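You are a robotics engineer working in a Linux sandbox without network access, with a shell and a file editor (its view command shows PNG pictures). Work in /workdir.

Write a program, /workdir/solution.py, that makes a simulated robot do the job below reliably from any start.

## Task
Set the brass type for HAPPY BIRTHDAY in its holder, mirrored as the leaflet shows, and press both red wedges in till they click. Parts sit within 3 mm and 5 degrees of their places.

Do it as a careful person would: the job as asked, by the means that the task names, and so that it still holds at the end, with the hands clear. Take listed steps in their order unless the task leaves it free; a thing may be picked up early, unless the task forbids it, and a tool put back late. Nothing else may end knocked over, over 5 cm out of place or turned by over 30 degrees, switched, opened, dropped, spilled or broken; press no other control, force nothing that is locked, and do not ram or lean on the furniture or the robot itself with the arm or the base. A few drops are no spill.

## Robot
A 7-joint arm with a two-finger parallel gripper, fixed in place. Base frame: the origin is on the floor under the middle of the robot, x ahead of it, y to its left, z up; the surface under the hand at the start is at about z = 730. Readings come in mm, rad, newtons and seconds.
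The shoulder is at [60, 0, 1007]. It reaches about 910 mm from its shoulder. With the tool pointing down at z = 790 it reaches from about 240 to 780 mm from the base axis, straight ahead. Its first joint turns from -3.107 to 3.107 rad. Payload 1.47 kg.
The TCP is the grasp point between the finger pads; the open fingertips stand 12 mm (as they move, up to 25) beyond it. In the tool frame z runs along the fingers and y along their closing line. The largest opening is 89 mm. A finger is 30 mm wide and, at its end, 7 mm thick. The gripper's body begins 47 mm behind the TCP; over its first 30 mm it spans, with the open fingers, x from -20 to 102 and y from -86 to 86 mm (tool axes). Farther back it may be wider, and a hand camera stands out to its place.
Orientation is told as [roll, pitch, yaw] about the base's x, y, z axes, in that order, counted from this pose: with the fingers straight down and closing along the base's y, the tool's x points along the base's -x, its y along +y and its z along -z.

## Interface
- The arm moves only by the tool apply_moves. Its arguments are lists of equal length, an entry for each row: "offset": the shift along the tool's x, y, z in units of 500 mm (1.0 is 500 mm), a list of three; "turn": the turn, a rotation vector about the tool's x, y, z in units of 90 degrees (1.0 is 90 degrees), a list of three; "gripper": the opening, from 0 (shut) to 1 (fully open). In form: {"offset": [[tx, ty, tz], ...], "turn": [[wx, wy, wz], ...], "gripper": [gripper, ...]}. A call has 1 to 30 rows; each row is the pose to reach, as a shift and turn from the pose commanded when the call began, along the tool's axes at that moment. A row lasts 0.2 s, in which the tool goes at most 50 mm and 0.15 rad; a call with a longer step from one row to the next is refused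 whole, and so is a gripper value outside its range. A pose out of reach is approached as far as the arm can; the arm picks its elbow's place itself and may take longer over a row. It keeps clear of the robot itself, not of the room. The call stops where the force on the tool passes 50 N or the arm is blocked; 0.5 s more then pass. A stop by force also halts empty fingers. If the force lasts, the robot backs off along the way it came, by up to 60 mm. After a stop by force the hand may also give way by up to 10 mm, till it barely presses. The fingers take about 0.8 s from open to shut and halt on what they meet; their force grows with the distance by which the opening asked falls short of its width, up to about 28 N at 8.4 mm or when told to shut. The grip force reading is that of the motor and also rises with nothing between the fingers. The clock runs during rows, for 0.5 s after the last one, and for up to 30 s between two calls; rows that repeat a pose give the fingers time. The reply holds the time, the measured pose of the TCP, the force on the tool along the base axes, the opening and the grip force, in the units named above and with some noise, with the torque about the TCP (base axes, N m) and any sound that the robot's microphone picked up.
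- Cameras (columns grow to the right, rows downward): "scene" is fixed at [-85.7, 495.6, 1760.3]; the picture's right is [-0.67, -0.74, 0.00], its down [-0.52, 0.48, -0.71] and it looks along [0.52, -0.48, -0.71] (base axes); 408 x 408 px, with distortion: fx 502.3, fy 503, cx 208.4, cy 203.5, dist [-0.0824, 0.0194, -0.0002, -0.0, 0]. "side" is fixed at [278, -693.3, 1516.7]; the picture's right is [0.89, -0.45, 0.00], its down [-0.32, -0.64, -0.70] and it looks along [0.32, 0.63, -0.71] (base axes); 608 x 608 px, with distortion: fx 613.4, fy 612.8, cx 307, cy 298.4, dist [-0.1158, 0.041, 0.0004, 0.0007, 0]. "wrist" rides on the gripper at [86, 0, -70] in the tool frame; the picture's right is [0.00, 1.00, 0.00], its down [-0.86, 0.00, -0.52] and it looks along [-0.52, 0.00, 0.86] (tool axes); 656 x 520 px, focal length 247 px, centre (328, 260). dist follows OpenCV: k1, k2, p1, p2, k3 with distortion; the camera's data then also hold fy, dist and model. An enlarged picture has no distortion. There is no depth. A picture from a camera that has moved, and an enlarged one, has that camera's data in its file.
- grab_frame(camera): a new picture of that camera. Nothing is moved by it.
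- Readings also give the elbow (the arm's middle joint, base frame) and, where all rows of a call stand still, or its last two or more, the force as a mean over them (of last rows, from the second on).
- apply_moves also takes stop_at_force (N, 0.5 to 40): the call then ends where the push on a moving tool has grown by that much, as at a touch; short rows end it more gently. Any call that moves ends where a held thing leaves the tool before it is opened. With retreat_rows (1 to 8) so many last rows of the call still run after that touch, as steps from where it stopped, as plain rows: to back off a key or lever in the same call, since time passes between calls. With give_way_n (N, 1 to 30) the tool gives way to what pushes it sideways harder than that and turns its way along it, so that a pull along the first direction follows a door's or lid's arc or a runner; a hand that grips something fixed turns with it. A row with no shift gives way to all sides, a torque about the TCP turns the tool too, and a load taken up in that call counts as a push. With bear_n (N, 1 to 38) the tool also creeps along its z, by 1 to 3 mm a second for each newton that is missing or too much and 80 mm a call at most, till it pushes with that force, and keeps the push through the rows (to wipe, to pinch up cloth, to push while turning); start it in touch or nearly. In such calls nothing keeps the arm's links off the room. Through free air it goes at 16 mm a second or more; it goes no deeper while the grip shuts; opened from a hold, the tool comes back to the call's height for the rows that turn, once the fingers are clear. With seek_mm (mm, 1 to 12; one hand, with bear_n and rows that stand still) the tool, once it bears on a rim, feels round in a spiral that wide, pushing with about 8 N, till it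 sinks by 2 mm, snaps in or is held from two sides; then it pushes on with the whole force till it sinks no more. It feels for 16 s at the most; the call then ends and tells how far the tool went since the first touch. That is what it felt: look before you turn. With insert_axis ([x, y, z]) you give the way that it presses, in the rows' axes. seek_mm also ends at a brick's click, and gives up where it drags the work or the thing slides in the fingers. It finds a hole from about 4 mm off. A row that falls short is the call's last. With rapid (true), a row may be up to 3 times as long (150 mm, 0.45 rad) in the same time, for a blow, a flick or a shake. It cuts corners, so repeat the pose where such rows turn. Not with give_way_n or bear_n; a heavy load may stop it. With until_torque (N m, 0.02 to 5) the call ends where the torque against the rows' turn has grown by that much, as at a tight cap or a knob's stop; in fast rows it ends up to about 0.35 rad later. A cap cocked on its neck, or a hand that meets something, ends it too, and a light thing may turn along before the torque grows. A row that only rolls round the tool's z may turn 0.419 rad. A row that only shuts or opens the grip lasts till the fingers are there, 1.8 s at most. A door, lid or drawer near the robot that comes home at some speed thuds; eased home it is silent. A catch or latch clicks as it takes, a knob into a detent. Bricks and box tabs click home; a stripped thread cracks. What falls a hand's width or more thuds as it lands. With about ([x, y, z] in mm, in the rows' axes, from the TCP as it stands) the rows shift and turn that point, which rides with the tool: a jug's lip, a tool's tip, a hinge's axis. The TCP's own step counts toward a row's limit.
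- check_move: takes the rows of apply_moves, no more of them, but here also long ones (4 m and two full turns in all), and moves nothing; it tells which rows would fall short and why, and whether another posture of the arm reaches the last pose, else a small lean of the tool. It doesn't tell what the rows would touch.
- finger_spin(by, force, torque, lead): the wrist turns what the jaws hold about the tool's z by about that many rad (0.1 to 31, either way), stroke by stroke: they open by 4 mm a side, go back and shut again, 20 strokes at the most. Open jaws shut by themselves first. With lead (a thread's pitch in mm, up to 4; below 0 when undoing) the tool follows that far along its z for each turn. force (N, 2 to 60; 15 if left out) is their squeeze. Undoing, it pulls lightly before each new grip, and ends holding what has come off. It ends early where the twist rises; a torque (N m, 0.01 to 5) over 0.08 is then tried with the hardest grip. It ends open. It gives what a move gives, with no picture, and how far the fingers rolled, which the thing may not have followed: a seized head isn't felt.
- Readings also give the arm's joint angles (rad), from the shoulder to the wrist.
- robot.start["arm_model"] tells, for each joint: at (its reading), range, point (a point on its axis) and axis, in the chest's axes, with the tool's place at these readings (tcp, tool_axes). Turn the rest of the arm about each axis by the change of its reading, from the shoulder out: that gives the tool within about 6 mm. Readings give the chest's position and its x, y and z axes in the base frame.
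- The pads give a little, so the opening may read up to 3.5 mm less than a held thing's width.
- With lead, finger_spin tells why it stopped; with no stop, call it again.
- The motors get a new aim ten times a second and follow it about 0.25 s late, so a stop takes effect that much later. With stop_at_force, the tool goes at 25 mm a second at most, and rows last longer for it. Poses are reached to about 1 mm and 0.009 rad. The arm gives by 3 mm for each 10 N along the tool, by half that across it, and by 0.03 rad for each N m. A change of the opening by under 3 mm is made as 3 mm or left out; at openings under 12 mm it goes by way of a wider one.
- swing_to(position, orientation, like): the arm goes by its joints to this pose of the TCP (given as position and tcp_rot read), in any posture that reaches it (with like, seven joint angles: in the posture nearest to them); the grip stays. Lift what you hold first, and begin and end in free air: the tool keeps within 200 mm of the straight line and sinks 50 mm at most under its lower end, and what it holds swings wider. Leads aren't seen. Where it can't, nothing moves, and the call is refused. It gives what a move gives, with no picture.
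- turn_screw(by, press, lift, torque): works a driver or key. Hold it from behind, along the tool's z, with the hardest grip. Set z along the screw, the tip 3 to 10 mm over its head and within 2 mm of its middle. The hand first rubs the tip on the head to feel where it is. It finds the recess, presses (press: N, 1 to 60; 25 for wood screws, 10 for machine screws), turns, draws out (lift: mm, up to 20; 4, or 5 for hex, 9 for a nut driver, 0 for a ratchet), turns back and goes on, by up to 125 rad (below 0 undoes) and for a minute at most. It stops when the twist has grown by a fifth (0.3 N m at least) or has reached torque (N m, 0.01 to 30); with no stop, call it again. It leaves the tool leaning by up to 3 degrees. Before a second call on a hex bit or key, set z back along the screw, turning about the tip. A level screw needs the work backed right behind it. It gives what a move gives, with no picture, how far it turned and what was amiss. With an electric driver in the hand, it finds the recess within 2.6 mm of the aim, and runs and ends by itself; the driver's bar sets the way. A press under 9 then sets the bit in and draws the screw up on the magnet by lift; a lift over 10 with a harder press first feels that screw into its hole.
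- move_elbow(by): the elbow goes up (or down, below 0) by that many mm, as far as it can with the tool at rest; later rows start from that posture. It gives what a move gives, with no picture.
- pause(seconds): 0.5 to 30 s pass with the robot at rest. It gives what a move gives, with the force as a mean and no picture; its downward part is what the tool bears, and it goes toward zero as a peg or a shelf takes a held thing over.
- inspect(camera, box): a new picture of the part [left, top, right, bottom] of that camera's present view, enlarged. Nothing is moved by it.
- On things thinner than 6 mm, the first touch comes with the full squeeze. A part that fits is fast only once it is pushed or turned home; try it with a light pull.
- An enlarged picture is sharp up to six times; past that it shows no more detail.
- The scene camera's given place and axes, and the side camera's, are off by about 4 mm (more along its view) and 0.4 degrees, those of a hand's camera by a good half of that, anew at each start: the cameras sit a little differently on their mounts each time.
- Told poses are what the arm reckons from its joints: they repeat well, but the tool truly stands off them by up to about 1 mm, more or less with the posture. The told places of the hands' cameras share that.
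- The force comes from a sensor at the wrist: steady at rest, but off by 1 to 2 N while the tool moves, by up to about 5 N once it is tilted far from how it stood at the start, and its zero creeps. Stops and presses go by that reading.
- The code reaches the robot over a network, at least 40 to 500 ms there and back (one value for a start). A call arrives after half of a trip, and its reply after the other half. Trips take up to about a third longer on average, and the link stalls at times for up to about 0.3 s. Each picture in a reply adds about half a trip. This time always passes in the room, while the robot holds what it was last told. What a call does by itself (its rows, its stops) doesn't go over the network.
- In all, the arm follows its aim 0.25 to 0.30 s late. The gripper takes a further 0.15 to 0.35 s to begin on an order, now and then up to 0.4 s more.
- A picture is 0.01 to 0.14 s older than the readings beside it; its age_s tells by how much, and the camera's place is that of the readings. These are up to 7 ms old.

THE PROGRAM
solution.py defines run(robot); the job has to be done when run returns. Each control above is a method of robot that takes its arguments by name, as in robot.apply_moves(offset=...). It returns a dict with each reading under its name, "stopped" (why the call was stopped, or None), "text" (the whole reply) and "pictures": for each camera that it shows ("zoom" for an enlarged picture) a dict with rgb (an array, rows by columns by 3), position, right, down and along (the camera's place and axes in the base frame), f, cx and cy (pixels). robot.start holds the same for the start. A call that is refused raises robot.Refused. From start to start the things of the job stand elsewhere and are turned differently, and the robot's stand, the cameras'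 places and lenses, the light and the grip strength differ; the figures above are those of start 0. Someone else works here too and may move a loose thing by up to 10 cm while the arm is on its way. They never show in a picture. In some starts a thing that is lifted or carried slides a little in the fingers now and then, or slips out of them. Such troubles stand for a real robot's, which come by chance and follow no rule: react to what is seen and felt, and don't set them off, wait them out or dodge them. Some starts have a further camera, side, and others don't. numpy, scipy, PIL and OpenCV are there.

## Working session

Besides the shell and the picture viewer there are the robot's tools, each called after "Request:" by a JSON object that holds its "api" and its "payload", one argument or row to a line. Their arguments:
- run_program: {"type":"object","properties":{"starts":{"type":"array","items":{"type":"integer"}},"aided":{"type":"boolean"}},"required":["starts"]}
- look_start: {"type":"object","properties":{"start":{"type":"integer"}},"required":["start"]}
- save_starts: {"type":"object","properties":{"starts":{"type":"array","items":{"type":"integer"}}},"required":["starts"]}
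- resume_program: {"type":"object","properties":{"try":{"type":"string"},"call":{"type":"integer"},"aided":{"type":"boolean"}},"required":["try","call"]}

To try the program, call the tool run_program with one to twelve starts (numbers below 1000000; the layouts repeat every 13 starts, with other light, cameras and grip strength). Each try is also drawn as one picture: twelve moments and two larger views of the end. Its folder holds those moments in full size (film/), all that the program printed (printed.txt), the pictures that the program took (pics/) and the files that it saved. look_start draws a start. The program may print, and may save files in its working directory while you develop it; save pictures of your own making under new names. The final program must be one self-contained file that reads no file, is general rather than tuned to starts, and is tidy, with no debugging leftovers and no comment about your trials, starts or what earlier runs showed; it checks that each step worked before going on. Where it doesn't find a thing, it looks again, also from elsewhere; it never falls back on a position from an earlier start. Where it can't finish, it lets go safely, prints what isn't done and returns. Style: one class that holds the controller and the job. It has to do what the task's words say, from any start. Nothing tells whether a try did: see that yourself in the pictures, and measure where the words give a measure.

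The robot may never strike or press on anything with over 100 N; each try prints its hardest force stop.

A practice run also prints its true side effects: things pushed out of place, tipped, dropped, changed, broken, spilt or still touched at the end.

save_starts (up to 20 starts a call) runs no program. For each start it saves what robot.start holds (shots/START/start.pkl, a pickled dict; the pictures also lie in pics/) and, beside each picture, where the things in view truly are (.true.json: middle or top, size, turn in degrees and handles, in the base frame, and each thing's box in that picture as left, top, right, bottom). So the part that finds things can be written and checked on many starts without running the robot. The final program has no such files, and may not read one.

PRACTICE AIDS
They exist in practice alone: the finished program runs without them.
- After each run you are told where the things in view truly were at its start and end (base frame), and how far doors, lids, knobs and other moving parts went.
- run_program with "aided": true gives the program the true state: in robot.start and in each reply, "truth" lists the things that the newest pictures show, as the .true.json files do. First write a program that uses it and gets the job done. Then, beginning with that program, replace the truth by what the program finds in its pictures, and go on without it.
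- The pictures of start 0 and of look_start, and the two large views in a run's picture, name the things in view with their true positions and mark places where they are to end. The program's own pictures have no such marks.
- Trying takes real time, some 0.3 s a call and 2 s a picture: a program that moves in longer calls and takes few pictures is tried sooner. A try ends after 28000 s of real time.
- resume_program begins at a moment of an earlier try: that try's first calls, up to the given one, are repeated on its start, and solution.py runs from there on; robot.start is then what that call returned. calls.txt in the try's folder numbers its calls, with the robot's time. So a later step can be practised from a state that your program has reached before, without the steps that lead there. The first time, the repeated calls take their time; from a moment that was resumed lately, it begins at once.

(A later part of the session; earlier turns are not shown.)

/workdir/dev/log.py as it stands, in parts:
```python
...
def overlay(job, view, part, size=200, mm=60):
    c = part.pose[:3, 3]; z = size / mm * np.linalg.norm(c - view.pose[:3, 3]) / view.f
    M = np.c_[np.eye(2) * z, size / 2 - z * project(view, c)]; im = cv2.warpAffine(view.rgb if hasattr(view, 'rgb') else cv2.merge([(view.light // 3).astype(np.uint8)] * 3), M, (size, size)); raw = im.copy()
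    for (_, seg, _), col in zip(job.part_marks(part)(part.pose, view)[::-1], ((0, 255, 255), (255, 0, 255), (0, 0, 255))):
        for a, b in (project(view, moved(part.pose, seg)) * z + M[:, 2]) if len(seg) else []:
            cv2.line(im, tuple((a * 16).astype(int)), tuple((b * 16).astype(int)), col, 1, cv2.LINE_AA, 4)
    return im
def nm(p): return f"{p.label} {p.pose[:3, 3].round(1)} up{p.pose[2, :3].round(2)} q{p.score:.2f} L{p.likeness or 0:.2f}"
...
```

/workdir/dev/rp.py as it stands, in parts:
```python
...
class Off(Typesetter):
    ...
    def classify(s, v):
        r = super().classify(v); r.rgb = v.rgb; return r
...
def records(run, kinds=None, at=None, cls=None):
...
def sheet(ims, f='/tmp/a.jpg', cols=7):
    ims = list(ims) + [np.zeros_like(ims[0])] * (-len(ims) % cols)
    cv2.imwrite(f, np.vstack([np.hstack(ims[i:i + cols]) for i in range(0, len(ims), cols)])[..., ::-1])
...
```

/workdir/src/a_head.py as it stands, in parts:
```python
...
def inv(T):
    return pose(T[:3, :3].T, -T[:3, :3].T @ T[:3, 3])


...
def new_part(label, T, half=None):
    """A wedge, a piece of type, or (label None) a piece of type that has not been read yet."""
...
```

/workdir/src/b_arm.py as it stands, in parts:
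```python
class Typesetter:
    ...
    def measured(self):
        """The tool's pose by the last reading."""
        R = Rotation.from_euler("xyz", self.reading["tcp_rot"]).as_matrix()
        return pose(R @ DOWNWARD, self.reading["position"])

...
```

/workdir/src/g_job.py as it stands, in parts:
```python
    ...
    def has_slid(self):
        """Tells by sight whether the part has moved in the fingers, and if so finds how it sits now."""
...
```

```bash
cd /workdir && ls runs | tail -20; cat o.sh; cat build.py; cat dev/log.py; sed -n '565,580p' runs/034_start4/moves.txt | cut -c1-400
```

```text
031_start1302
031_start1309
031_start1310
031_start1311
031_start1312
032_start130010
032_start130012
032_start260003
032_start260011
032_start390000
032_start390004
032_start520002
032_start520005
032_start650001
032_start650006
032_start780007
032_start910008
033_start130012
034_start11
034_start4
#!/bin/bash
# usage: o.sh RUNPREFIX [all]   brief digest of a run
for d in $(ls -d /workdir/runs/${1}*); do echo "== $d"
if [ -n "$2" ]; then cut -c1-${W:-175} $d/out.txt; else
grep 'TROUBLE\|DROP\|stray\|SLID\|!\|NO PLAN\|press\|rows ok\|end$\|False\|Error\|unwind\|^    [A-Za-z*][0-9]' $d/out.txt | cut -c1-${W:-175}; fi; done
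import sys,glob
s=''.join(open(f).read() for f in sorted(glob.glob('/workdir/src/*.py')))
for f in sys.argv[1:]: s+='\n\n'+open(f).read()
open('/workdir/solution.py','w').write(s)
import zlib, pickle, time, traceback, os
np.set_printoptions(precision=2, suppress=True, linewidth=200)
OUT = open('out.txt', 'w')
def P(*a): print(*a, flush=True, file=OUT)
class Spy:
    def __init__(s, r): s.r = r; s.start = r.start; s.Refused = r.Refused; s.n = 0; s.t = 0; s.fmax = 0; s.truth = None
    def __getattr__(s, k):
        f = getattr(s.r, k)
        def g(**kw):
            o = f(**kw); s.n += 1; s.t = o.get('time', s.t) or s.t
            if o.get('truth'): s.truth = o['truth']
            if 'wrist_force' in o:
                snd = {a: b for a, b in o.items() if a == 'heard' and b}
                LOG.write(f"{s.n} {s.t:.1f} {k} rows={len(kw.get('offset', []))} { {a: b for a, b in kw.items() if a not in ('offset', 'turn', 'gripper', 'like')} } p={np.array(o['position'])} F={np.array(o['wrist_force'])} w={o['width']} q={np.array(o['joint angles'])} {(o['stopped'] or '')[:90]} {snd or ''}\n"); LOG.flush()
                if o['stopped'] and 'as was asked' not in o['stopped'] or snd: P('   !', s.n, str(o['stopped'])[:60], snd, np.array(o['wrist_force']))
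            return o
        return g
def overlay(job, view, part, size=200, mm=60):
    c = part.pose[:3, 3]; z = size / mm * np.linalg.norm(c - view.pose[:3, 3]) / view.f
    M = np.c_[np.eye(2) * z, size / 2 - z * project(view, c)]; im = cv2.warpAffine(view.rgb if hasattr(view, 'rgb') else cv2.merge([(view.light // 3).astype(np.uint8)] * 3), M, (size, size)); raw = im.copy()
    for (_, seg, _), col in zip(job.part_marks(part)(part.pose, view)[::-1], ((0, 255, 255), (255, 0, 255), (0, 0, 255))):
        for a, b in (project(view, moved(part.pose, seg)) * z + M[:, 2]) if len(seg) else []:
            cv2.line(im, tuple((a * 16).astype(int)), tuple((b * 16).astype(int)), col, 1, cv2.LINE_AA, 4)
    return im
def nm(p): return f"{p.label} {p.pose[:3, 3].round(1)} up{p.pose[2, :3].round(2)} q{p.score:.2f} L{p.likeness or 0:.2f}"
class Dev(Typesetter):
    def __init__(s, r):
        global LOG
        LOG = open('moves.txt', 'w'); s.fits = []; s.sheet = []; s.k = 0; s.seen = []
        super().__init__(Spy(r))
    def say(s, *a): P(f'[{s.robot.n} {s.robot.t:.0f}s]', *a); LOG.write('# ' + ' '.join(map(str, a)) + '\n')
    def state(s):
        d = {k: v for k, v in s.__dict__.items() if k not in ('robot', 'fits', 'sheet', 'reading', 'stencils', 'seen', 'bench', 'spots')}
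        pickle.dump({k: v for k, v in s.__dict__.items() if k in ('bench', 'spots')}, open('bench.pkl', 'wb'))
        with open('states.pkl', 'ab') as f: pickle.dump((s.robot.n, d), f)
    def keep(s, v):
        s.seen.append(dict(jpg=cv2.imencode('.jpg', v.rgb, [1, 97, cv2.IMWRITE_JPEG_SAMPLING_FACTOR, cv2.IMWRITE_JPEG_SAMPLING_FACTOR_444])[1], clear=cv2.imencode('.png', v.clear)[1], pose=v.pose, f=v.f, centre=v.centre)); return v
    def classify(s, v):
        r = super().classify(v)
        if v.rgb.shape[1] < 1500: r.rgb = v.rgb
        return r
    def close_up(s, p): return s.keep(super().close_up(p))
    def mosaic(s): return s.keep(super().mosaic())
    def record(s, kind, fn, *args):
        d = {k: v for k, v in s.__dict__.items() if k not in ('robot', 'fits', 'sheet', 'reading', 'stencils', 'seen')}
        d['reading'] = {k: v for k, v in s.reading.items() if k != 'pictures'}
        n, blob, s.seen = s.robot.n, zlib.compress(pickle.dumps((d, args)), 1), []
        try: return fn(*args)
        finally:
            with open('rec.pkl', 'ab') as f: pickle.dump((n, kind, blob, s.seen), f)
    def refine(s, part, views, *a, **k):
        r = super().refine(part, views, *a, **k); s.fits = s.fits[-30:] + [(r, views)]; return r
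    def snap(s, tag, best=None):
        if not s.fits: return
        r, views = max(s.fits, key=lambda f: f[0].score + (f[0].likeness or 0)) if best is None else (best, s.fits[-1][1])
        for v in views[:4]:
            im = overlay(s, v, r); cv2.putText(im, f'{s.robot.n} {tag} {r.label} {r.score:.2f} {r.likeness or 0:.2f}', (2, 12), 0, .4, (255, 255, 255)); s.sheet.append(im)
        s.fits = []
        return r
    def flush(s):
        for k in range(0, len(s.sheet), 35):
            ims = s.sheet[k:k + 35]; ims = ims + [np.zeros_like(ims[0])] * (-len(ims) % 7)
            cv2.imwrite(f'sheet{k // 35}.jpg', np.vstack([np.hstack(ims[i:i + 7]) for i in range(0, len(ims), 7)])[..., ::-1])
    def unwind(s): s.say('  unwind', np.array(s.reading['joint angles'])); super().unwind()
    def check_place(s, plan): return s.record('check_place', super().check_place, plan)
    def check_rows(s): s.record('check_rows', super().check_rows); s.say('rows ok')
    def calibrate(s):
        super().calibrate(); s.say('cal', s.mount[:3, 3], rotvec(s.mount[:3, :3] @ spin(2, -90) @ spin(1, 31.1)) * 100)
    def survey(s):
        t = time.time(); s.record('survey', super().survey); s.fits = []
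        s.say('survey', len(s.parts), 'holder', s.holder[:3, 3], rotvec(s.holder[:3, :3])[2].round(4), 'board', s.board[:3, 3], 'leaf', None if s.leaflet is None else (s.leaflet[:3, 3], s.leaflet[:3, 1]), f'{time.time() - t:.0f}s', ''.join('#' if x.filled else '.' for x in s.slots))
        P('    ' + ' '.join(f'{str(p.label)[0]}{p.score:.2f}' for p in s.parts))
        for p in s.parts:
            if s.is_stray(p): P('    stray', nm(p), p.half.round(1))
        for p in s.parts: LOG.write('#   ' + nm(p) + '\n')
    def look_round(s, part):
        s.fits = []
        try: s.record('look_round', super().look_round, part)
        finally:
            r = s.snap('round'); s.say('round', nm(part), '->', r and nm(r))
    def plan(s, part, slot):
        t = time.time(); o = super().plan(part, slot)
        if o is None: s.say('NO PLAN', nm(part)); return o
        T = part.pose @ o.grip; U = o.goal @ o.grip
        s.say('plan', nm(part), '->', 'SLOT' if o.rest.slot else f'mat{o.goal[:3, 3].round()} up{o.goal[2, :3].round()}', f'merit {o.merit:.0f} w{o.width:.0f}/{o.opening:.0f} tilt {np.degrees(np.arccos(min(1, -T[2, 2]))):.0f}/{np.degrees(np.arccos(min(1, -U[2, 2]))):.0f} tw {s.twist(T):.1f}/{s.twist(U):.1f} g{o.grip[:3, 3].round(1)} {time.time() - t:.1f}s')
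        return o
    def relocate(s, part):
        s.fits = []; a = part.pose
        try: return s.record('relocate', super().relocate, part)
        finally:
            r = s.snap('hover'); s.say('  hover d', (r.pose - a)[:3, 3], f'{difference(a, r.pose)[1]:.1f}deg q{r.score:.2f} L{r.likeness or 0:.2f}')
    def has_slid(s):
        s.fits = []; g = s.grip; tool = s.measured(); res = None
        try: res = s.record('has_slid', super().has_slid); return res
        finally:
            f0 = s.fits and s.fits[0][0]; r = s.snap('hold', next((f[0] for f in s.fits if f[0].pose is s.held.pose), f0) if f0 else None)
            for r in ([f0, r] if res else [f0]) if r else []:
                G = inv(tool) @ r.pose; s.say('  hold', 'SLID' if res else '', G[:3, 3] - inv(g)[:3, 3], np.degrees(rotvec(G[:3, :3] @ g[:3, :3]))[1].round(1), f'q{r.score:.2f} L{r.likeness or 0:.2f} w{s.reading["width"]}')
    def follow(s, *a, **k):
        ok = super().follow(*a, **k); LOG.write(f'      err {(s.measured() - s.aim)[:3, 3]} {rotvec(s.measured()[:3, :3] @ s.aim[:3, :3].T) * 100}\n'); return ok
    def fit_holder(s, views, *a):
        f = super().fit_holder(views, *a)
        if len(views) == 1: s.say('  holder', f.pose[:3, 3], (rotvec(f.pose[:3, :3] @ spin(2, 90)) * 100), f'm{f.match:.2f}')
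        return f
    def feel(s, goal, *a):
        r = super().feel(goal, *a); s.say('  feel', (s.measured() - goal)[:3, 3], 'F', np.array(s.reading['wrist_force'])); return r
    def seated(s, slot, views):
        s.fits = []; ok = super().seated(slot, views); r = s.snap('set') if len(views) == 1 or not ok else None
        if r: D = inv(s.holder @ slot.place) @ r.pose; s.say('  seated', slot.part.label, ok, D[:3, 3], np.degrees(rotvec(D[:3, :3])), f'q{r.score:.2f} L{r.likeness or 0:.2f}')
        return ok
    def press(s, slot):
        s.state()
        try: super().press(slot)
        finally: s.say('press', slot.locked)
    def attempt(s):
        try: return super().attempt()
        except Exception as e: s.say('TROUBLE', repr(e)[:120], [x.name for x in traceback.extract_tb(e.__traceback__) if x.name not in ('attempt', 'record', 'advance')][-4:]); raise
    def advance(s, slot):
        s.state()
        return super().advance(slot)
def run(robot):
    job = Dev(robot)
    try: job.work()
    except Exception: traceback.print_exc(file=OUT); print(traceback.format_exc()[-300:])
    finally: job.flush(); job.say('MB', __import__('resource').getrusage(0).ru_maxrss // 1024, 'cpu', int(time.process_time()), 'end'); print(''.join('#' if x.filled else '.' for x in job.slots))
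#   hold  [-0.21 -0.03 -0.17] 0.1 q0.92 L0.75 w25.2
#   holder [585.23  -4.47 757.99] [0.15 0.01 0.63] m0.93
350 602.3 apply_moves rows=2 {} p=[563.9 -35.7 811.7] F=[ 0.2  0.3 -1.4] w=25.2 q=[ 0.56  0.42 -0.66  2.08  0.37  0.76  1.23]  
      err [ 0.62 -0.03 -0.15] [ 0.2   0.   -0.31]
351 605.2 apply_moves rows=6 {'stop_at_force': 6} p=[563.3 -35.8 783.9] F=[-0.2  0.4 -0.2] w=25.2 q=[ 0.53  0.48 -0.61  2.09  0.43  0.7   1.2 ] stopped in row 6: the force on the tool changed by as much as was asked; the commanded pos 
      err [0. 0. 0.] [0. 0. 0.]
#   feel [ 0.02 -0.13  2.05] F [-0.2  0.4 -0.2]
352 607.4 apply_moves rows=6 {'stop_at_force': 5} p=[563.6 -40.8 783.9] F=[-1.6  2.9  0.1] w=25.2 q=[ 0.51  0.48 -0.61  2.08  0.43  0.7   1.18]  
      err [ 0.28  1.37 -0.3 ] [ 0.3   0.2  -0.31]
#   feel [ 0.28  1.37 -0.3 ] F [-1.6  2.9  0.1]
353 609.1 apply_moves rows=2 {} p=[563.6 -42.6 784.3] F=[ 0.1  0.5 -0.7] w=31.0 q=[ 0.51  0.48 -0.62  2.08  0.43  0.7   1.18]  
      err [ 0.28 -0.43  0.1 ] [ 0.3   0.2  -0.31]
354 610.8 apply_moves rows=4 {} p=[563.3 -42.8 839. ] F=[ 0.2  0.4 -0.5] w=31.0 q=[ 0.56  0.36 -0.69  2.06  0.32  0.82  1.26]  
      err [-0.02 -0.63 -0.2 ] [ 0.3   0.2  -0.31]
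#   seated R True [-0.14 -0.06 -0.72] [-0.01 -1.19 -0.13] q0.93 L0.89
# plan T [651.5 134.8 749.6] up[-0.  0.  1.] q0.90 L0.97 -> SLOT merit 142 w25/33 tilt 0/0 tw -1.1/1.5 g[-8.   0.  26.6] 0.4s
```

```bash
cd /workdir && grep -n -B8 -A12 '^571 ' runs/034_start4/moves.txt | cut -c1-330; echo ------; grep -n -B4 -A28 '^563 ' runs/034_start11/moves.txt | cut -c1-260
```

```text
874-#   hover d [-0.38 -0.49 -0.44] 1.4deg q0.87 L0.95
875-568 954.6 apply_moves rows=2 {} p=[750.7 283.6 812.7] F=[ 0.5  0.5 -0.5] w=28.1 q=[ 0.36  1.27  0.1   0.51 -0.1   1.26  0.01]  
876-      err [-0.23 -0.12 -0.2 ] [-0.43 -0.2  -0.35]
877-569 958.1 apply_moves rows=7 {'stop_at_force': 8.0} p=[752.9 285.  773.4] F=[ 0.5  0.5 -0.7] w=28.1 q=[ 0.38  1.36  0.04  0.44 -0.04  1.24 -0.01]  
878-      err [-1.68 -0.21  0.3 ] [-0.35 -0.39 -0.35]
879-#   feel [-1.68 -0.21  0.3 ] F [ 0.5  0.5 -0.7]
880-570 960.2 apply_moves rows=2 {} p=[752.9 285.  773.2] F=[ 0.6  0.5 -0.6] w=20.5 q=[ 0.38  1.36  0.04  0.44 -0.04  1.24 -0.01]  
881-      err [-1.68 -0.21  0.1 ] [-0.35 -0.39 -0.35]
882:571 961.3 apply_moves rows=4 {} p=[752.9 285.  773.2] F=[ 0.6  0.5 -0.6] w=20.5 q=[ 0.38  1.36  0.04  0.44 -0.04  1.24 -0.01]  
883-      err [0. 0. 0.] [0. 0. 0.]
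884-# TROUBLE RuntimeError('the arm stopped on its way (None)') ['pick', 'move']
885-572 968.3 apply_moves rows=26 {} p=[412.3 263.6 793.2] F=[ 0.1 -1.3  0.6] w=20.5 q=[-0.2   0.45  0.58  2.18  0.54  0.91 -2.31]  
886-      err [ 0.34 -2.15  0.61] [0.37 0.31 0.37]
887-573 970.8 apply_moves rows=7 {'stop_at_force': 4} p=[411.9 264.4 761.7] F=[ 0.7 -1.5  1.7] w=20.5 q=[-0.18  0.53  0.57  2.18  0.53  0.83 -2.33] stopped in row 3: the force on the tool changed by as much as was asked; the commanded pos 
888-      err [0. 0. 0.] [0. 0. 0.]
889-#   feel [-0.06 -1.35 31.7 ] F [ 0.7 -1.5  1.7]
890-574 972.5 apply_moves rows=2 {} p=[411.7 264.4 761.7] F=[ 0.2 -1.3  1.4] w=26.6 q=[-0.18  0.53  0.57  2.18  0.53  0.83 -2.33]  
891-      err [-0.2  0.   0. ] [0. 0. 0.]
892-575 974.2 apply_moves rows=4 {} p=[434.4 236.7 803.7] F=[ 0.1 -1.   1.2] w=26.6 q=[-0.24  0.45  0.56  2.13  0.5   0.98 -2.32]  
893-      err [-0.46 -0.54  0.04] [ 0. -0.  0.]
894-#   unwind [-0.24  0.45  0.56  2.13  0.5   0.98 -2.32]
------
```

```bash
cd /workdir && grep -n -B14 -A28 'SLID' runs/034_start11/moves.txt | cut -c1-230 | head -120; sed -n '860,874p' runs/034_start4/moves.txt | cut -c1-260
```

```text
780-556 749.4 apply_moves rows=15 {} p=[453.7 183.  791. ] F=[-0.6 -0.1  0.2] w=32.7 q=[ 0.32  0.56 -0.3   2.03  0.98  1.39 -2.68]  
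781-      err [ 0.22 -0.35  0.17] [ 0.3   0.3  -0.12]
782-#   hover d [-0.34 -0.17  0.24] 0.3deg q0.88 L0.81
783-558 750.7 apply_moves rows=2 {} p=[447.4 193.6 782.1] F=[-0.5 -0.1  0.3] w=32.7 q=[ 0.33  0.56 -0.28  2.04  0.99  1.36 -2.69]  
784-      err [ 0.15 -0.37 -0.37] [0.18 0.11 0.02]
785-559 753.8 apply_moves rows=7 {'stop_at_force': 8.0} p=[430.4 222.  759.2] F=[-0.7 -0.1  0.3] w=32.7 q=[ 0.36  0.59 -0.23  2.09  1.06  1.28 -2.72]  
786-      err [-0.41 -0.32 -0.33] [0.18 0.11 0.02]
787-#   feel [-0.41 -0.32 -0.33] F [-0.7 -0.1  0.3]
788-560 755.5 apply_moves rows=2 {} p=[430.6 222.  759.4] F=[-0.6 -0.2  0.9] w=25.1 q=[ 0.36  0.59 -0.23  2.09  1.06  1.28 -2.72]  
789-      err [-0.21 -0.32 -0.13] [0.18 0.11 0.02]
790-561 756.9 apply_moves rows=4 {} p=[431.2 221.5 804. ] F=[-0.6  0.  -0.8] w=25.1 q=[ 0.36  0.47 -0.24  2.12  1.01  1.32 -2.64]  
791-      err [ 0.39 -0.82 -0.53] [-0.05  0.11  0.18]
792-562 762.2 apply_moves rows=19 {} p=[416.3 258.7 791.6] F=[-0.5  0.8  0. ] w=25.1 q=[ 1.32  0.51 -0.51  2.02 -0.28  1.06 -0.75]  
793-      err [-0.14 -1.47 -0.9 ] [ 0.06 -0.41  0.51]
794:#   hold SLID [ 0.27 -0.    0.25] -4.6 q0.70 L0.00 w25.1
795:#   hold SLID [ 3.57 -0.02  3.94] 25.9 q1.00 L0.00 w25.1
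796-565 764.9 apply_moves rows=6 {} p=[415.3 267.3 781.8] F=[ 0.5 -4.5 15.7] w=25.1 q=[ 1.4   0.88 -0.51  1.66 -0.34  1.47 -0.68]  
797-      err [ 0.37 -1.54  0.3 ] [ 0.41  0.07 -0.37]
798-566 765.8 apply_moves rows=6 {'stop_at_force': 4} p=[415.  267.4 781.7] F=[-0.8  0.6  0.4] w=25.1 q=[ 1.4   0.87 -0.51  1.67 -0.34  1.46 -0.68] stopped in row 1: the force on the tool changed by as much as was asked; the comma
799-      err [0. 0. 0.] [0. 0. 0.]
800-#   feel [ 0.07 -1.44 30.2 ] F [-0.8  0.6  0.4]
801-567 766.6 apply_moves rows=1 {} p=[415.3 267.9 786.7] F=[-0.5  0.7  0. ] w=25.1 q=[ 1.4   0.87 -0.51  1.67 -0.34  1.47 -0.68]  
802-      err [0.3 0.5 0.2] [-0.46 -0.28  0.15]
803-568 767.7 apply_moves rows=2 {} p=[415.6 269.  786.1] F=[0.  0.6 0.2] w=25.1 q=[ 1.4   0.87 -0.51  1.66 -0.34  1.48 -0.67]  
804-      err [ 0.67  0.16 -0.4 ] [-0.21 -0.48 -0.09]
805-#   hold  [0.01 0.   0.01] 0.0 q1.00 L0.00 w25.1
806-571 769.5 apply_moves rows=2 {} p=[415.7 269.  782.2] F=[ 0.2 -0.4  3.8] w=25.1 q=[ 1.4   0.88 -0.51  1.66 -0.34  1.47 -0.67]  
807-      err [0.77 0.16 0.7 ] [ 0.23 -0.06 -0.2 ]
808-572 770.6 apply_moves rows=6 {'stop_at_force': 4} p=[415.7 269.6 781.7] F=[-0.5  0.6  3.1] w=25.1 q=[ 1.39  0.88 -0.5   1.66 -0.34  1.47 -0.68] stopped in row 1: the force on the tool changed by as much as was asked; the comma
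809-      err [0. 0. 0.] [0. 0. 0.]
810-#   feel [ 0.77  0.76 30.2 ] F [-0.5  0.6  3.1]
811-573 771.5 apply_moves rows=1 {} p=[415.2 269.5 786. ] F=[-0.4  0.7  0.1] w=25.1 q=[ 1.4   0.88 -0.51  1.66 -0.35  1.48 -0.67]  
812-      err [-0.5 -0.1 -0.5] [-1.48 -0.8  -0.04]
813-574 772.6 apply_moves rows=2 {} p=[414.3 268.7 786.1] F=[-0.5  0.7  0. ] w=25.1 q=[ 1.4   0.88 -0.5   1.65 -0.35  1.49 -0.67]  
814-      err [-0.63 -0.14 -0.4 ] [-1.74 -0.41  0.3 ]
815-#   hold  [0.1  0.   0.08] 0.5 q1.00 L0.00 w25.1
816-577 774.2 apply_moves rows=2 {} p=[414.8 268.3 782.4] F=[-1.4 -1.3  5. ] w=25.1 q=[ 1.39  0.87 -0.5   1.66 -0.35  1.47 -0.67]  
817-      err [-0.83 -0.54  0.9 ] [ 0.23 -0.06  0.2 ]
818-578 775.3 apply_moves rows=6 {'stop_at_force': 4} p=[415.3 268.8 782.1] F=[-3.2 -0.1  5.2] w=25.1 q=[ 1.39  0.87 -0.5   1.66 -0.35  1.47 -0.67] stopped in row 1: the force on the tool changed by as much as was asked; the comma
819-      err [0. 0. 0.] [0. 0. 0.]
820-#   feel [-0.33 -0.04 30.6 ] F [-3.2 -0.1  5.2]
821-579 776.4 apply_moves rows=1 {} p=[414.8 268.3 785.7] F=[-0.2  0.7  0.3] w=25.1 q=[ 1.39  0.88 -0.5   1.65 -0.35  1.49 -0.67]  
822-      err [-0.5 -0.5 -0.8] [-1.91 -0.1   0.06]
823-580 777.5 apply_moves rows=2 {} p=[414.9 268.3 785.9] F=[-0.2  0.5  0.5] w=25.1 q=[ 1.39  0.88 -0.5   1.65 -0.35  1.49 -0.67]  
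      err [ 0.24  0.31 -0.2 ] [-0.35 -0.   -0.09]
558 936.9 apply_moves rows=4 {} p=[563.4  26.4 841.1] F=[ 0.5  0.3 -0.3] w=31.0 q=[ 0.16  0.29 -0.18  2.07  0.31  0.81  1.35]  
      err [ 0.13 -0.04  0.14] [-0.35 -0.   -0.09]
#   seated A True [ 0.14  0.21 -0.48] [ 0.19 -0.81 -0.05] q0.95 L0.88
560 940.5 apply_moves rows=9 {} p=[747.3 274.8 837.5] F=[ 1.1  0.5 -0.7] w=88.9 q=[ 0.49  0.95 -0.24  1.08  0.37  0.91  2.56]  
      err [ 0.33  0.82 -0.07] [-0.26  0.28  0.29]
562 945.2 apply_moves rows=16 {} p=[732.  317.9 829.8] F=[ 0.5  1.1 -1.4] w=88.9 q=[ 0.6   1.28 -0.22  0.48 -0.14  1.32  1.39]  
      err [ 0.07  0.06 -0.48] [-0.14 -0.13 -0.29]
564 949.4 apply_moves rows=13 {} p=[741.6 283.4 837.6] F=[ 0.6  0.6 -0.7] w=88.9 q=[ 0.36  1.15  0.1   0.65 -0.1   1.25  0.02]  
      err [ 0.59  0.03 -0.  ] [-0.13 -0.46  0.23]
# round Y [757.  287.2 745.4] up[-0.    0.54  0.84] q0.81 L0.82 -> Y [757.3 286.6 746.7] up[-0.    0.54  0.84] q0.86 L0.93
# plan Y [757.3 286.6 746.7] up[-0.    0.54  0.84] q0.86 L0.93 -> mat[ 420. -280.  741.] up[0. 0. 1.] merit 122 w20/28 tilt 7/40 tw -0.0/1.6 g[ 0.  17.2 20.7] 0.4s
566 952.6 apply_moves rows=2 {} p=[748.4 283.1 828.2] F=[ 0.7  0.4 -0.7] w=28.1 q=[ 0.35  1.14  0.1   0.71 -0.11  1.17  0.03]  
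      err [ 0.33 -0.03  0.14] [-0.15 -0.24 -0.46]
#   hover d [-0.38 -0.49 -0.44] 1.4deg q0.87 L0.95
```

```bash
cd /workdir && cat dev/rp.py; ls runs/034_start11 | head -30; grep -n -B3 -A3 'SLID' runs/034_start11/out.txt | cut -c1-230; grep -n 'plan\|round' runs/034_start11/out.txt | sed -n '20,60p' | cut -c1-230
```

```text
"""Offline replay of recorded perception calls with the current src code."""
import pickle, zlib, glob, sys, time
exec(''.join(open(f).read() for f in sorted(glob.glob('/workdir/src/*.py'))))
np.set_printoptions(precision=2, suppress=True, linewidth=200)
_l = open('/workdir/dev/log.py').read(); exec(_l[_l.index('def overlay'):_l.index('class Dev')])
class Off(Typesetter):
    def __init__(s): s.stencils = {l: s.stencil(l) for l in GLYPHS}
    def travel(s, *a): pass
    def close_up(s, p): return s.queue.pop(0)
    def mosaic(s): return s.queue.pop(0)
    def classify(s, v):
        r = super().classify(v); r.rgb = v.rgb; return r
def view(d): return Record(rgb=cv2.imdecode(d['jpg'], 1), clear=cv2.imdecode(d['clear'], 0), pose=d['pose'], f=d['f'], centre=d['centre'])
def rundir(run): return sorted(glob.glob(f'/workdir/runs/{run}*'))[-1]
def records(run, kinds=None, at=None, cls=None):
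    with open(rundir(run) + '/rec.pkl', 'rb') as f:
        while True:
            try: n, kind, blob, seen = pickle.load(f)
            except EOFError: return
            if kinds and kind not in kinds or at is not None and n not in at: continue
            d, args = pickle.loads(zlib.decompress(blob)); s = (cls or Off)(); s.__dict__.update(d)
            s.views = [view(v) for v in seen]; s.queue = list(s.views)
            yield n, kind, s, args
def sheet(ims, f='/tmp/a.jpg', cols=7):
    ims = list(ims) + [np.zeros_like(ims[0])] * (-len(ims) % cols)
    cv2.imwrite(f, np.vstack([np.hstack(ims[i:i + cols]) for i in range(0, len(ims), cols)])[..., ::-1])
def states(run):
    out = {}
    with open(rundir(run) + '/states.pkl', 'rb') as f:
        while True:
            try: n, d = pickle.load(f)
            except EOFError: return out
            s = Off(); s.__dict__.update(d); s.__dict__.update(pickle.load(open(rundir(run) + '/bench.pkl', 'rb'))); s.reading = dict(width=89.); out[n] = s
def reround(s, part):
    """look_round without moving"""
    views = [s.classify(v) for v in s.views]; s.parts = [p for p in s.parts if p is not part]; return s.study(part, views), views
bench.pkl
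calls.txt
film
film.png
moves.txt
out.txt
pics
printed.txt
rec.pkl
sheet0.jpg
sheet1.jpg
sheet2.jpg
sheet3.jpg
solution.py
states.pkl
169-[555 745s] plan T [420.7 240.5 738.7] up[ 1. -0. -0.] q0.86 L0.85 -> mat[420. 240. 740.] up[0. 0. 1.] merit 106 w25/33 tilt 55/35 tw -1.6/-1.1 g[20.6  0.  20.8] 0.3s
170-[557 749s]   hover d [-0.34 -0.17  0.24] 0.3deg q0.88 L0.81
171-[559 754s]   feel [-0.41 -0.32 -0.33] F [-0.7 -0.1  0.3]
172:[563 762s]   hold SLID [ 0.27 -0.    0.25] -4.6 q0.70 L0.00 w25.1
173:[563 762s]   hold SLID [ 3.57 -0.02  3.94] 25.9 q1.00 L0.00 w25.1
174-[566 766s]   feel [ 0.07 -1.44 30.2 ] F [-0.8  0.6  0.4]
175-[569 768s]   hold  [0.01 0.   0.01] 0.0 q1.00 L0.00 w25.1
176-[572 771s]   feel [ 0.77  0.76 30.2 ] F [-0.5  0.6  3.1]
128:[413 531s] plan I [ 623.4 -151.3  748.7] up[ 0. -0.  1.] q0.87 L0.92 -> mat[420. 240. 740.] up[0. 0. 1.] merit 127 w28/36 tilt 0/0 tw 0.6/0.4 g[-0.  -0.  19.5] 0.2s
136:[463 574s] plan I [ 617.4 -154.3  748.5] up[ 0. -0.  1.] q0.87 L0.92 -> SLOT merit 133 w25/33 tilt 0/0 tw 1.2/1.5 g[-11.    0.   26.6] 0.4s
145:[478 603s] plan R [ 606.4 -320.6  748.5] up[-0.  0.  1.] q0.90 L0.97 -> mat[ 400. -280.  740.] up[0. 0. 1.] merit 127 w30/38 tilt 0/0 tw 0.1/0.0 g[-0.   0.  19.3] 0.3s
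150:[491 623s] plan R [ 400.3 -280.3  739.5] up[0. 0. 1.] q0.90 L0.97 -> SLOT merit 142 w25/33 tilt 0/0 tw -1.1/1.5 g[-7.   0.  26.6] 0.4s
152:[493 626s] plan R [ 400.  -280.6  739.5] up[-0.  0.  1.] q0.90 L0.97 -> SLOT merit 142 w25/33 tilt 0/0 tw -1.6/1.5 g[-7.   0.  26.6] 0.4s
160:[516 667s] round None [772.2 290.1 741.7] up[ 0. -1.  0.] q0.80 L0.00 -> None [770.5 288.7 742.9] up[ 0.01 -1.    0.05] q0.78 L0.00
161:[524 685s] round None [ 473.2 -195.7  739.8] up[-1.  0. -0.] q0.78 L0.00 -> A [ 474.2 -196.6  740. ] up[ 1. -0.  0.] q0.82 L0.91
162:[532 702s] round None [758.5 108.5 741.7] up[ 0. -0. -1.] q0.43 L0.00 -> I [757.9 108.2 742.2] up[-0.99  0.    0.11] q0.52 L0.49
163:[532 702s] plan None [757.4 108.2 738.7] up[1. 0. 0.] q0.77 L0.00 -> mat[420. 240. 739.] up[1. 0. 0.] merit 90 w26/37 tilt 15/15 tw 0.2/1.6 g[25.5  0.   0.2] 0.3s
168:[555 745s] round None [420.5 240.8 738.7] up[1. 0. 0.] q0.77 L0.00 -> T [420.7 240.5 738.7] up[ 1. -0. -0.] q0.86 L0.85
169:[555 745s] plan T [420.7 240.5 738.7] up[ 1. -0. -0.] q0.86 L0.85 -> mat[420. 240. 740.] up[0. 0. 1.] merit 106 w25/33 tilt 55/35 tw -1.6/-1.1 g[20.6  0.  20.8] 0.3s
190:[647 833s] plan T [425.8 230.3 739. ] up[ 1. -0. -0.] q0.84 L0.89 -> mat[420. 240. 740.] up[0. 0. 1.] merit 106 w25/33 tilt 55/35 tw -1.6/-1.1 g[20.6  0.  20.8] 0.3s
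195:[660 865s] plan T [420.  239.8 739.8] up[0. 0. 1.] q0.84 L0.89 -> SLOT merit 141 w25/33 tilt 0/0 tw -1.2/1.5 g[-8.   0.  26.6] 0.4s
203:[683 907s] round H [480.4  33.3 744. ] up[ 0.   -0.39  0.92] q0.90 L0.97 -> H [480.7  32.3 744.2] up[ 0.   -0.4   0.92] q0.92 L0.93
205:[683 907s] plan H [480.7  32.3 744.2] up[ 0.   -0.4   0.92] q0.92 L0.93 -> mat[ 400. -300.  740.] up[0. 0. 1.] merit 122 w31/39 tilt 13/15 tw 0.6/0.3 g[-2.6 -4.5 19.7] 0.2s
210:[697 934s] plan H [ 400.2 -300.1  739.8] up[0. 0. 1.] q0.92 L0.93 -> SLOT merit 143 w25/33 tilt 0/0 tw 1.4/-1.6 g[-7.   0.  26.6] 0.4s
212:[699 937s] plan H [ 402.4 -302.3  739.6] up[0. 0. 1.] q0.92 L0.93 -> SLOT merit 143 w25/33 tilt 0/0 tw -1.3/1.6 g[-7.   0.  26.6] 0.4s
220:[722 982s] round None [770.6 288.9 742. ] up[ 0. -1.  0.] q0.80 L0.00 -> None [770.2 288.9 742.2] up[ 0.  1. -0.] q0.79 L0.00
221:[730 1000s] round None [ 473.4 -195.5  740. ] up[-1.  0. -0.] q0.83 L0.00 -> A [ 474.2 -196.6  740.2] up[ 1.  0. -0.] q0.82 L0.91
223:[730 1000s] plan None [770.2 288.9 742.2] up[ 0.  1. -0.] q0.79 L0.00 -> mat[ 400. -300.  742.] up[0. 1. 0.] merit 88 w31/42 tilt 15/15 tw -0.4/0.7 g[ 5.1 23.1  5.1] 0.3s
228:[752 1047s] round None [ 400.7 -300.3  742.2] up[-0.  1. -0.] q0.79 L0.00 -> D [ 401.5 -300.3  742. ] up[ 0.  1. -0.] q0.88 L0.92
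229:[752 1047s] plan D [ 401.5 -300.3  742. ] up[ 0.  1. -0.] q0.88 L0.92 -> mat[420. 240. 740.] up[0. 0. 1.] merit 113 w21/29 tilt 60/30 tw -1.7/-1.3 g[ 0.  16.7 23. ] 0.3s
234:[765 1073s] plan D [419.9 240.7 739.8] up[0. 0. 1.] q0.88 L0.92 -> SLOT merit 144 w25/33 tilt 0/0 tw 0.2/1.6 g[-6.8  0.  26.6] 0.3s
243:[782 1100s] plan A [ 474.2 -196.6  740.2] up[ 1.  0. -0.] q0.82 L0.91 -> mat[ 420. -240.  740.] up[1. 0. 0.] merit 90 w25/33 tilt 0/0 tw -0.0/1.5 g[27.1  0.   0.2] 0.4s
248:[795 1122s] plan A [ 419.7 -239.9  740.2] up[ 1.  0. -0.] q0.82 L0.91 -> mat[ 420. -240.  740.] up[0. 0. 1.] merit 110 w25/33 tilt 60/30 tw 1.6/1.1 g[18.5  0.  20.6] 0.3s
253:[808 1144s] plan A [ 420.2 -240.   739.8] up[-0. -0.  1.] q0.82 L0.91 -> SLOT merit 143 w25/33 tilt 0/0 tw 1.2/1.7 g[-7.3  0.  26.6] 0.3s
261:[823 1166s] plan Y [693.  323.5 748.8] up[0. 0. 1.] q0.84 L0.94 -> SLOT merit 143 w25/33 tilt 0/0 tw 0.4/1.7 g[-7.2  0.  26.6] 0.3s
270:[842 1196s] plan wedge [603.1 146.1 745.3] up[ 1. -0. -0.] q0.64 L0.00 -> mat[ 420. -240.  736.] up[1. 0. 0.] merit 86 w25/33 tilt 0/0 tw 0.1/1.5 g[22.   0.   3.4] 0.4s
275:[855 1219s] plan wedge [ 420.  -240.4  736.5] up[1. 0. 0.] q0.64 L0.00 -> mat[ 420. -240.  739.] up[0. 0. 1.] merit 99 w25/33 tilt 60/30 tw 1.6/1.1 g[22.2  0.  21.6] 0.3s
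280:[868 1241s] plan wedge [ 419.3 -239.7  739.6] up[-0. -0.  1.] q0.64 L0.00 -> SLOT merit 135 w25/33 tilt 0/0 tw 1.2/1.7 g[-9.9  0.  26.8] 0.3s
289:[887 1273s] plan wedge [688.  185.6 745.3] up[-1.  0. -0.] q0.65 L0.00 -> mat[ 420. -240.  739.] up[0. 0. 1.] merit 99 w25/33 tilt 60/30 tw 1.5/1.1 g[-22.8   0.   21.1] 0.3s
294:[900 1298s] plan wedge [ 421.2 -240.5  739.6] up[ 0. -0.  1.] q0.65 L0.00 -> SLOT merit 133 w25/33 tilt 0/0 tw -2.0/1.7 g[-9.9  0.  26.8] 0.3s
```

```bash
cd /workdir && grep -h -A1 'hold SLID' runs/02[6-9]*/out.txt runs/03*/out.txt | grep 'hold SLID' | cut -c1-120 | head -120; grep -c 'hold ' runs/03*/out.txt | tr '\n' ' '
```

```text
[166 226s]   hold SLID [-0.28 -0.02 -0.25] -3.5 q0.62 L0.89 w25.1
[166 226s]   hold SLID [-0.28 -0.02 -0.25] -3.5 q0.62 L0.89 w25.1
[706 1097s]   hold SLID [ 0.95 -0.01  0.75] -1.0 q0.99 L0.00 w25.1
[706 1097s]   hold SLID [ 0.95 -0.01  0.75] -1.0 q0.99 L0.00 w25.1
[120 123s]   hold SLID [ 0.48 -0.02  0.4 ] 3.8 q0.93 L0.94 w27.4
[120 123s]   hold SLID [-0.98 -0.02  1.72] 2.7 q0.97 L0.95 w27.4
[247 306s]   hold SLID [ 0.83 -0.27  0.67] -3.5 q0.69 L0.68 w25.2
[247 306s]   hold SLID [-1.14  0.01  3.76] -2.1 q0.93 L0.82 w25.2
[1075 1437s]   hold SLID [0.15 0.   0.14] 0.9 q0.50 L0.00 w25.2
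[1075 1437s]   hold SLID [-1.52 -0.01  1.95] -3.3 q0.55 L0.00 w25.2
[1141 1556s]   hold SLID [ 0.79 -0.02  0.76] 5.1 q0.73 L0.00 w25.2
[1141 1556s]   hold SLID [ 0.25 -0.02  1.57] -0.6 q0.78 L0.00 w25.2
[152 284s]   hold SLID [-0.49  0.07 -0.46] 4.7 q0.64 L0.00 w25.7
[152 284s]   hold SLID [-0.2   0.14 -0.92] 4.0 q0.67 L0.00 w25.7
[363 685s]   hold SLID [1.32 0.   1.27] -0.1 q0.78 L0.76 w25.2
[363 685s]   hold SLID [ 0.45 -0.01  2.34] 0.5 q0.82 L0.77 w25.2
[179 296s]   hold SLID [0. 0. 0.] -0.0 q0.00 L0.00 w27.2
[179 296s]   hold SLID [-0.92 -0.    0.48] -28.5 q0.36 L0.00 w27.2
[185 303s]   hold SLID [0.3  0.   0.28] -0.3 q0.36 L0.00 w27.2
[185 303s]   hold SLID [-4.15  0.01  0.27] -14.1 q1.00 L0.00 w27.2
[248 462s]   hold SLID [0.12 0.   0.11] -0.1 q0.25 L0.00 w20.0
[248 462s]   hold SLID [-0.37 -0.    0.18] -18.6 q0.90 L0.00 w20.0
[666 911s]   hold SLID [0.29 0.   0.27] -0.3 q0.47 L0.00 w25.2
[666 911s]   hold SLID [-3.43 -0.01  5.29] 1.6 q0.70 L0.00 w25.2
[717 1002s]   hold SLID [-0.09 -0.   -0.08] 0.1 q0.47 L0.00 w25.2
[717 1002s]   hold SLID [-3.79  0.02  5.02] 1.9 q0.95 L0.00 w25.2
[399 718s]   hold SLID [0.24 0.05 0.24] -4.4 q0.50 L0.00 w25.2
[399 718s]   hold SLID [0.24 0.05 0.24] -4.4 q0.50 L0.00 w25.2
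[163 246s]   hold SLID [0.93 0.04 0.82] 0.9 q0.84 L0.83 w25.2
[163 246s]   hold SLID [-0.63  0.01  2.15] -0.1 q0.98 L0.82 w25.2
[218 272s]   hold SLID [-0.14 -0.04 -0.12] 0.2 q0.51 L0.00 w25.2
[218 272s]   hold SLID [-0.79  0.01  0.98] 1.6 q0.59 L0.00 w25.2
[1023 1331s]   hold SLID [-0.72  0.   -0.67] 0.8 q0.07 L0.00 w25.2
[1023 1331s]   hold SLID [ 3.85 -0.    4.09] 7.1 q0.81 L0.00 w25.2
[1102 1436s]   hold SLID [-1.09 -0.   -0.98] -1.1 q0.53 L0.00 w25.2
[1102 1436s]   hold SLID [ 0.58 -0.01  1.05] 16.1 q0.66 L0.00 w25.2
[1108 1442s]   hold SLID [ 1.27 -0.17  1.12] 0.4 q0.52 L0.00 w25.2
[1108 1442s]   hold SLID [1.86 0.26 0.85] 2.1 q0.58 L0.00 w25.2
[406 570s]   hold SLID [0.3  0.05 0.29] -0.6 q0.60 L0.00 w25.2
[406 570s]   hold SLID [0.04 0.02 0.94] -3.5 q0.80 L0.00 w25.2
[650 883s]   hold SLID [1.2 0.  1.1] 2.1 q0.63 L0.00 w25.2
[650 883s]   hold SLID [1.3  0.   0.97] 2.1 q0.63 L0.00 w25.2
[521 675s]   hold SLID [-0.33 -0.01 -0.29] -3.4 q0.75 L0.93 w25.1
[521 675s]   hold SLID [-2.22  0.07  2.36] -2.5 q0.93 L0.94 w25.1
[830 1121s]   hold SLID [1.18 0.11 1.12] 0.9 q0.86 L0.72 w25.2
[830 1121s]   hold SLID [0.18 0.02 2.43] 1.9 q0.95 L0.76 w25.2
[73 89s]   hold SLID [1.15 0.1  0.93] -3.7 q0.69 L0.67 w25.2
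[73 89s]   hold SLID [-0.98 -0.04  4.1 ] -1.6 q0.93 L0.77 w25.2
[256 365s]   hold SLID [ 0.29 -0.05  0.22] -3.7 q0.85 L0.63 w25.2
[256 365s]   hold SLID [-0.36 -0.05  1.25] -3.3 q0.89 L0.68 w25.2
[588 852s]   hold SLID [1.3  0.   1.12] 1.5 q0.85 L0.91 w19.9
[588 852s]   hold SLID [ 0.18 -0.03  2.07] 0.2 q0.89 L0.93 w19.9
[717 1026s]   hold SLID [0.18 0.01 0.16] 5.0 q0.61 L0.00 w25.2
[717 1026s]   hold SLID [-1.43  0.01  1.71] 4.7 q0.70 L0.00 w25.2
[443 658s]   hold SLID [0.98 0.02 0.95] -0.0 q0.87 L0.75 w25.2
[443 658s]   hold SLID [ 0.05 -0.01  2.09] 0.9 q0.94 L0.80 w25.2
[570 896s]   hold SLID [1.05 0.03 1.03] 0.3 q0.68 L0.00 w25.2
[570 896s]   hold SLID [1.05 0.03 1.04] 0.3 q0.68 L0.00 w25.2
[89 104s]   hold SLID [ 1.11 -0.15  0.87] -3.3 q0.72 L0.68 w25.3
[89 104s]   hold SLID [-0.75  0.02  3.9 ] -1.9 q0.93 L0.80 w25.3
[447 641s]   hold SLID [-0.07  0.02 -0.07] 4.2 q0.68 L0.00 w25.3
[447 641s]   hold SLID [ 0.54  0.04 -0.75] 5.1 q0.74 L0.00 w25.3
[163 199s]   hold SLID [ 0.7  -0.15  0.56] -3.4 q0.75 L0.64 w25.2
[163 199s]   hold SLID [-1.14  0.03  3.43] -1.8 q0.94 L0.73 w25.2
[206 280s]   hold SLID [0.3  0.18 0.27] -5.6 q0.73 L0.00 w25.2
[206 280s]   hold SLID [-0.1   0.14  0.91] -4.8 q0.73 L0.00 w25.2
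[505 841s]   hold SLID [-0.64  0.02 -0.59] -3.6 q0.74 L0.91 w25.2
[505 841s]   hold SLID [-1.32  0.02  0.39] -3.3 q0.94 L0.92 w25.2
[369 528s]   hold SLID [-0.09 -0.   -0.08] 0.1 q0.26 L0.00 w20.8
[369 528s]   hold SLID [-2.13 -0.02  2.94] 1.2 q0.78 L0.00 w20.8
[299 599s]   hold SLID [-0.25 -0.   -0.26] 0.2 q0.46 L0.00 w25.2
[299 599s]   hold SLID [-2.64  0.01  2.48] 0.9 q0.91 L0.00 w25.2
[75 102s]   hold SLID [1.04 0.   0.89] -3.4 q0.71 L0.73 w25.2
[75 102s]   hold SLID [-0.04  0.03  2.44] -2.2 q0.86 L0.77 w25.2
[255 422s]   hold SLID [0.75 0.   0.79] -0.6 q0.46 L0.00 w25.2
[255 422s]   hold SLID [-3.12  0.01  5.44] 1.0 q0.92 L0.00 w25.2
[423 783s]   hold SLID [0.46 0.01 0.45] -4.2 q0.49 L0.00 w25.2
[423 783s]   hold SLID [-0.04  0.02  1.02] -4.0 q0.48 L0.00 w25.2
[327 586s]   hold SLID [0.02 0.   0.01] -0.0 q0.26 L0.00 w20.7
[327 586s]   hold SLID [-3.54  0.01  5.3 ] 1.9 q0.78 L0.00 w20.7
[483 867s]   hold SLID [0.27 0.02 0.25] 5.6 q0.74 L0.00 w25.2
[483 867s]   hold SLID [0.27 0.02 0.25] 5.6 q0.74 L0.00 w25.2
[120 176s]   hold SLID [0.08 0.   0.08] -0.1 q0.47 L0.00 w25.7
[120 176s]   hold SLID [-3.68  0.01  5.04] 1.7 q0.70 L0.00 w25.7
[545 864s]   hold SLID [ 2.12 -0.    2.17] 0.8 q0.56 L0.00 w25.2
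[545 864s]   hold SLID [ 2.12 -0.    2.17] 0.8 q0.56 L0.00 w25.2
[362 519s]   hold SLID [-0.13  0.   -0.11] 0.1 q0.25 L0.00 w19.9
[362 519s]   hold SLID [-2.34  0.    1.17] -20.4 q0.74 L0.00 w19.9
[533 818s]   hold SLID [0.41 0.05 0.42] -4.6 q0.50 L0.00 w25.2
[533 818s]   hold SLID [0.41 0.05 0.42] -4.6 q0.50 L0.00 w25.2
[328 404s]   hold SLID [ 1.66 -0.03  1.61] 1.3 q0.84 L0.92 w25.2
[328 404s]   hold SLID [ 0.07 -0.01  2.81] 0.1 q0.98 L0.91 w25.2
[389 499s]   hold SLID [1.36 0.07 1.17] -3.8 q0.65 L0.59 w25.2
[389 499s]   hold SLID [-0.81  0.01  4.3 ] -2.2 q0.91 L0.74 w25.2
[471 639s]   hold SLID [1.13 0.04 1.15] 0.4 q0.78 L0.79 w25.2
[471 639s]   hold SLID [-0.86  0.    3.61] 2.7 q0.92 L0.87 w25.2
[550 771s]   hold SLID [ 0.56 -0.01  0.59] -4.7 q0.49 L0.00 w25.2
[550 771s]   hold SLID [ 0.08 -0.01  1.1 ] -4.4 q0.49 L0.00 w25.2
[146 709s]   hold SLID [ 1.21 -0.69  1.31] 3.5 q0.79 L0.00 w34.3
[146 709s]   hold SLID [-0.09 -0.76  1.71] 0.0 q0.84 L0.00 w34.3
[323 1014s]   hold SLID [-0.71 -0.02 -0.68] -3.2 q0.91 L0.93 w25.2
[323 1014s]   hold SLID [-1.37 -0.03  0.47] -1.9 q0.92 L0.93 w25.2
[488 1315s]   hold SLID [ 0.68 -0.    0.64] -0.5 q0.51 L0.00 w25.2
[488 1315s]   hold SLID [-0.8   0.02  2.21] -4.3 q0.55 L0.00 w25.2
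[563 762s]   hold SLID [ 0.27 -0.    0.25] -4.6 q0.70 L0.00 w25.1
[563 762s]   hold SLID [ 3.57 -0.02  3.94] 25.9 q1.00 L0.00 w25.1
[60 80s]   hold SLID [0.95 0.07 0.82] -2.2 q0.87 L0.83 w25.2
[60 80s]   hold SLID [-0.1   0.05  2.38] -1.2 q0.97 L0.89 w25.2
[134 221s]   hold SLID [1.44 0.05 1.39] 0.5 q0.77 L0.71 w25.2
[134 221s]   hold SLID [-0.51 -0.02  3.82] 2.6 q0.94 L0.78 w25.2
runs/030_start1/out.txt:30 runs/030_start8/out.txt:27 runs/030_start9/out.txt:29 runs/031_start1300/out.txt:26 runs/031_start1301/out.txt:24 runs/031_start1302/out.txt:28 runs/031_start1309/out.txt:20 runs/031_start1310/out.txt:26 runs/031_start1311/out.txt:27 runs/031_start1312/out.txt:28 runs/032_start130010/out.txt:0 runs/032_start130012/out.txt:10 runs/032_start260003/out.txt:26 runs/032_start260011/out.txt:28 runs/032_start390000/out.txt:25 runs/032_start390004/out.txt:24 runs/032_start520002/out.txt:0 runs/032_start520005/out.txt:27 runs/032_start650001/out.txt:26 runs/032_start650006/out.txt:0 runs/032_start780007/out.txt:0 runs/032_start910008/out.txt:22 runs/033_start130012/out.txt:23 runs/034_start11/out.txt:40 runs/034_start4/out.txt:30 
```

```bash
cd /workdir && grep -H 'hold SLID' runs/02[6-9]*/out.txt runs/03*/out.txt | awk '{for(i=1;i<=NF;i++) if($i ~ /^q[01]\./) {p=$(i-1); if (p>10||p<-10) print}}' | cut -c1-150
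cat > /tmp/t.py <<'E'
exec(open('dev/rp.py').read())
import glob,re
ims=[]
for run,n in (('034_start11',563),):
    for n,k,s,args in records(run,('has_slid',),(n-1,n)):
        tool=s.measured(); v=s.classify(s.views[0]); part=s.held
        p0=new_part(part.label,tool@inv(s.grip),part.half)
        ims.append(overlay(s,v,p0,400))
        print(n,s.has_slid(),nm(s.held))
        ims.append(overlay(s,v,s.held,400))
sheet(ims,cols=2)
E
python /tmp/t.py
```

```text
runs/026_start7/out.txt:[179 296s]   hold SLID [-0.92 -0.    0.48] -28.5 q0.36 L0.00 w27.2
runs/026_start7/out.txt:[185 303s]   hold SLID [-4.15  0.01  0.27] -14.1 q1.00 L0.00 w27.2
runs/027_start5/out.txt:[248 462s]   hold SLID [-0.37 -0.    0.18] -18.6 q0.90 L0.00 w20.0
runs/029_start8/out.txt:[1102 1436s]   hold SLID [ 0.58 -0.01  1.05] 16.1 q0.66 L0.00 w25.2
runs/032_start520005/out.txt:[362 519s]   hold SLID [-2.34  0.    1.17] -20.4 q0.74 L0.00 w19.9
runs/034_start11/out.txt:[563 762s]   hold SLID [ 3.57 -0.02  3.94] 25.9 q1.00 L0.00 w25.1
562 True T [419.9 239.2 765.3] up[ 0.44 -0.    0.9 ] q0.86 L0.85
```

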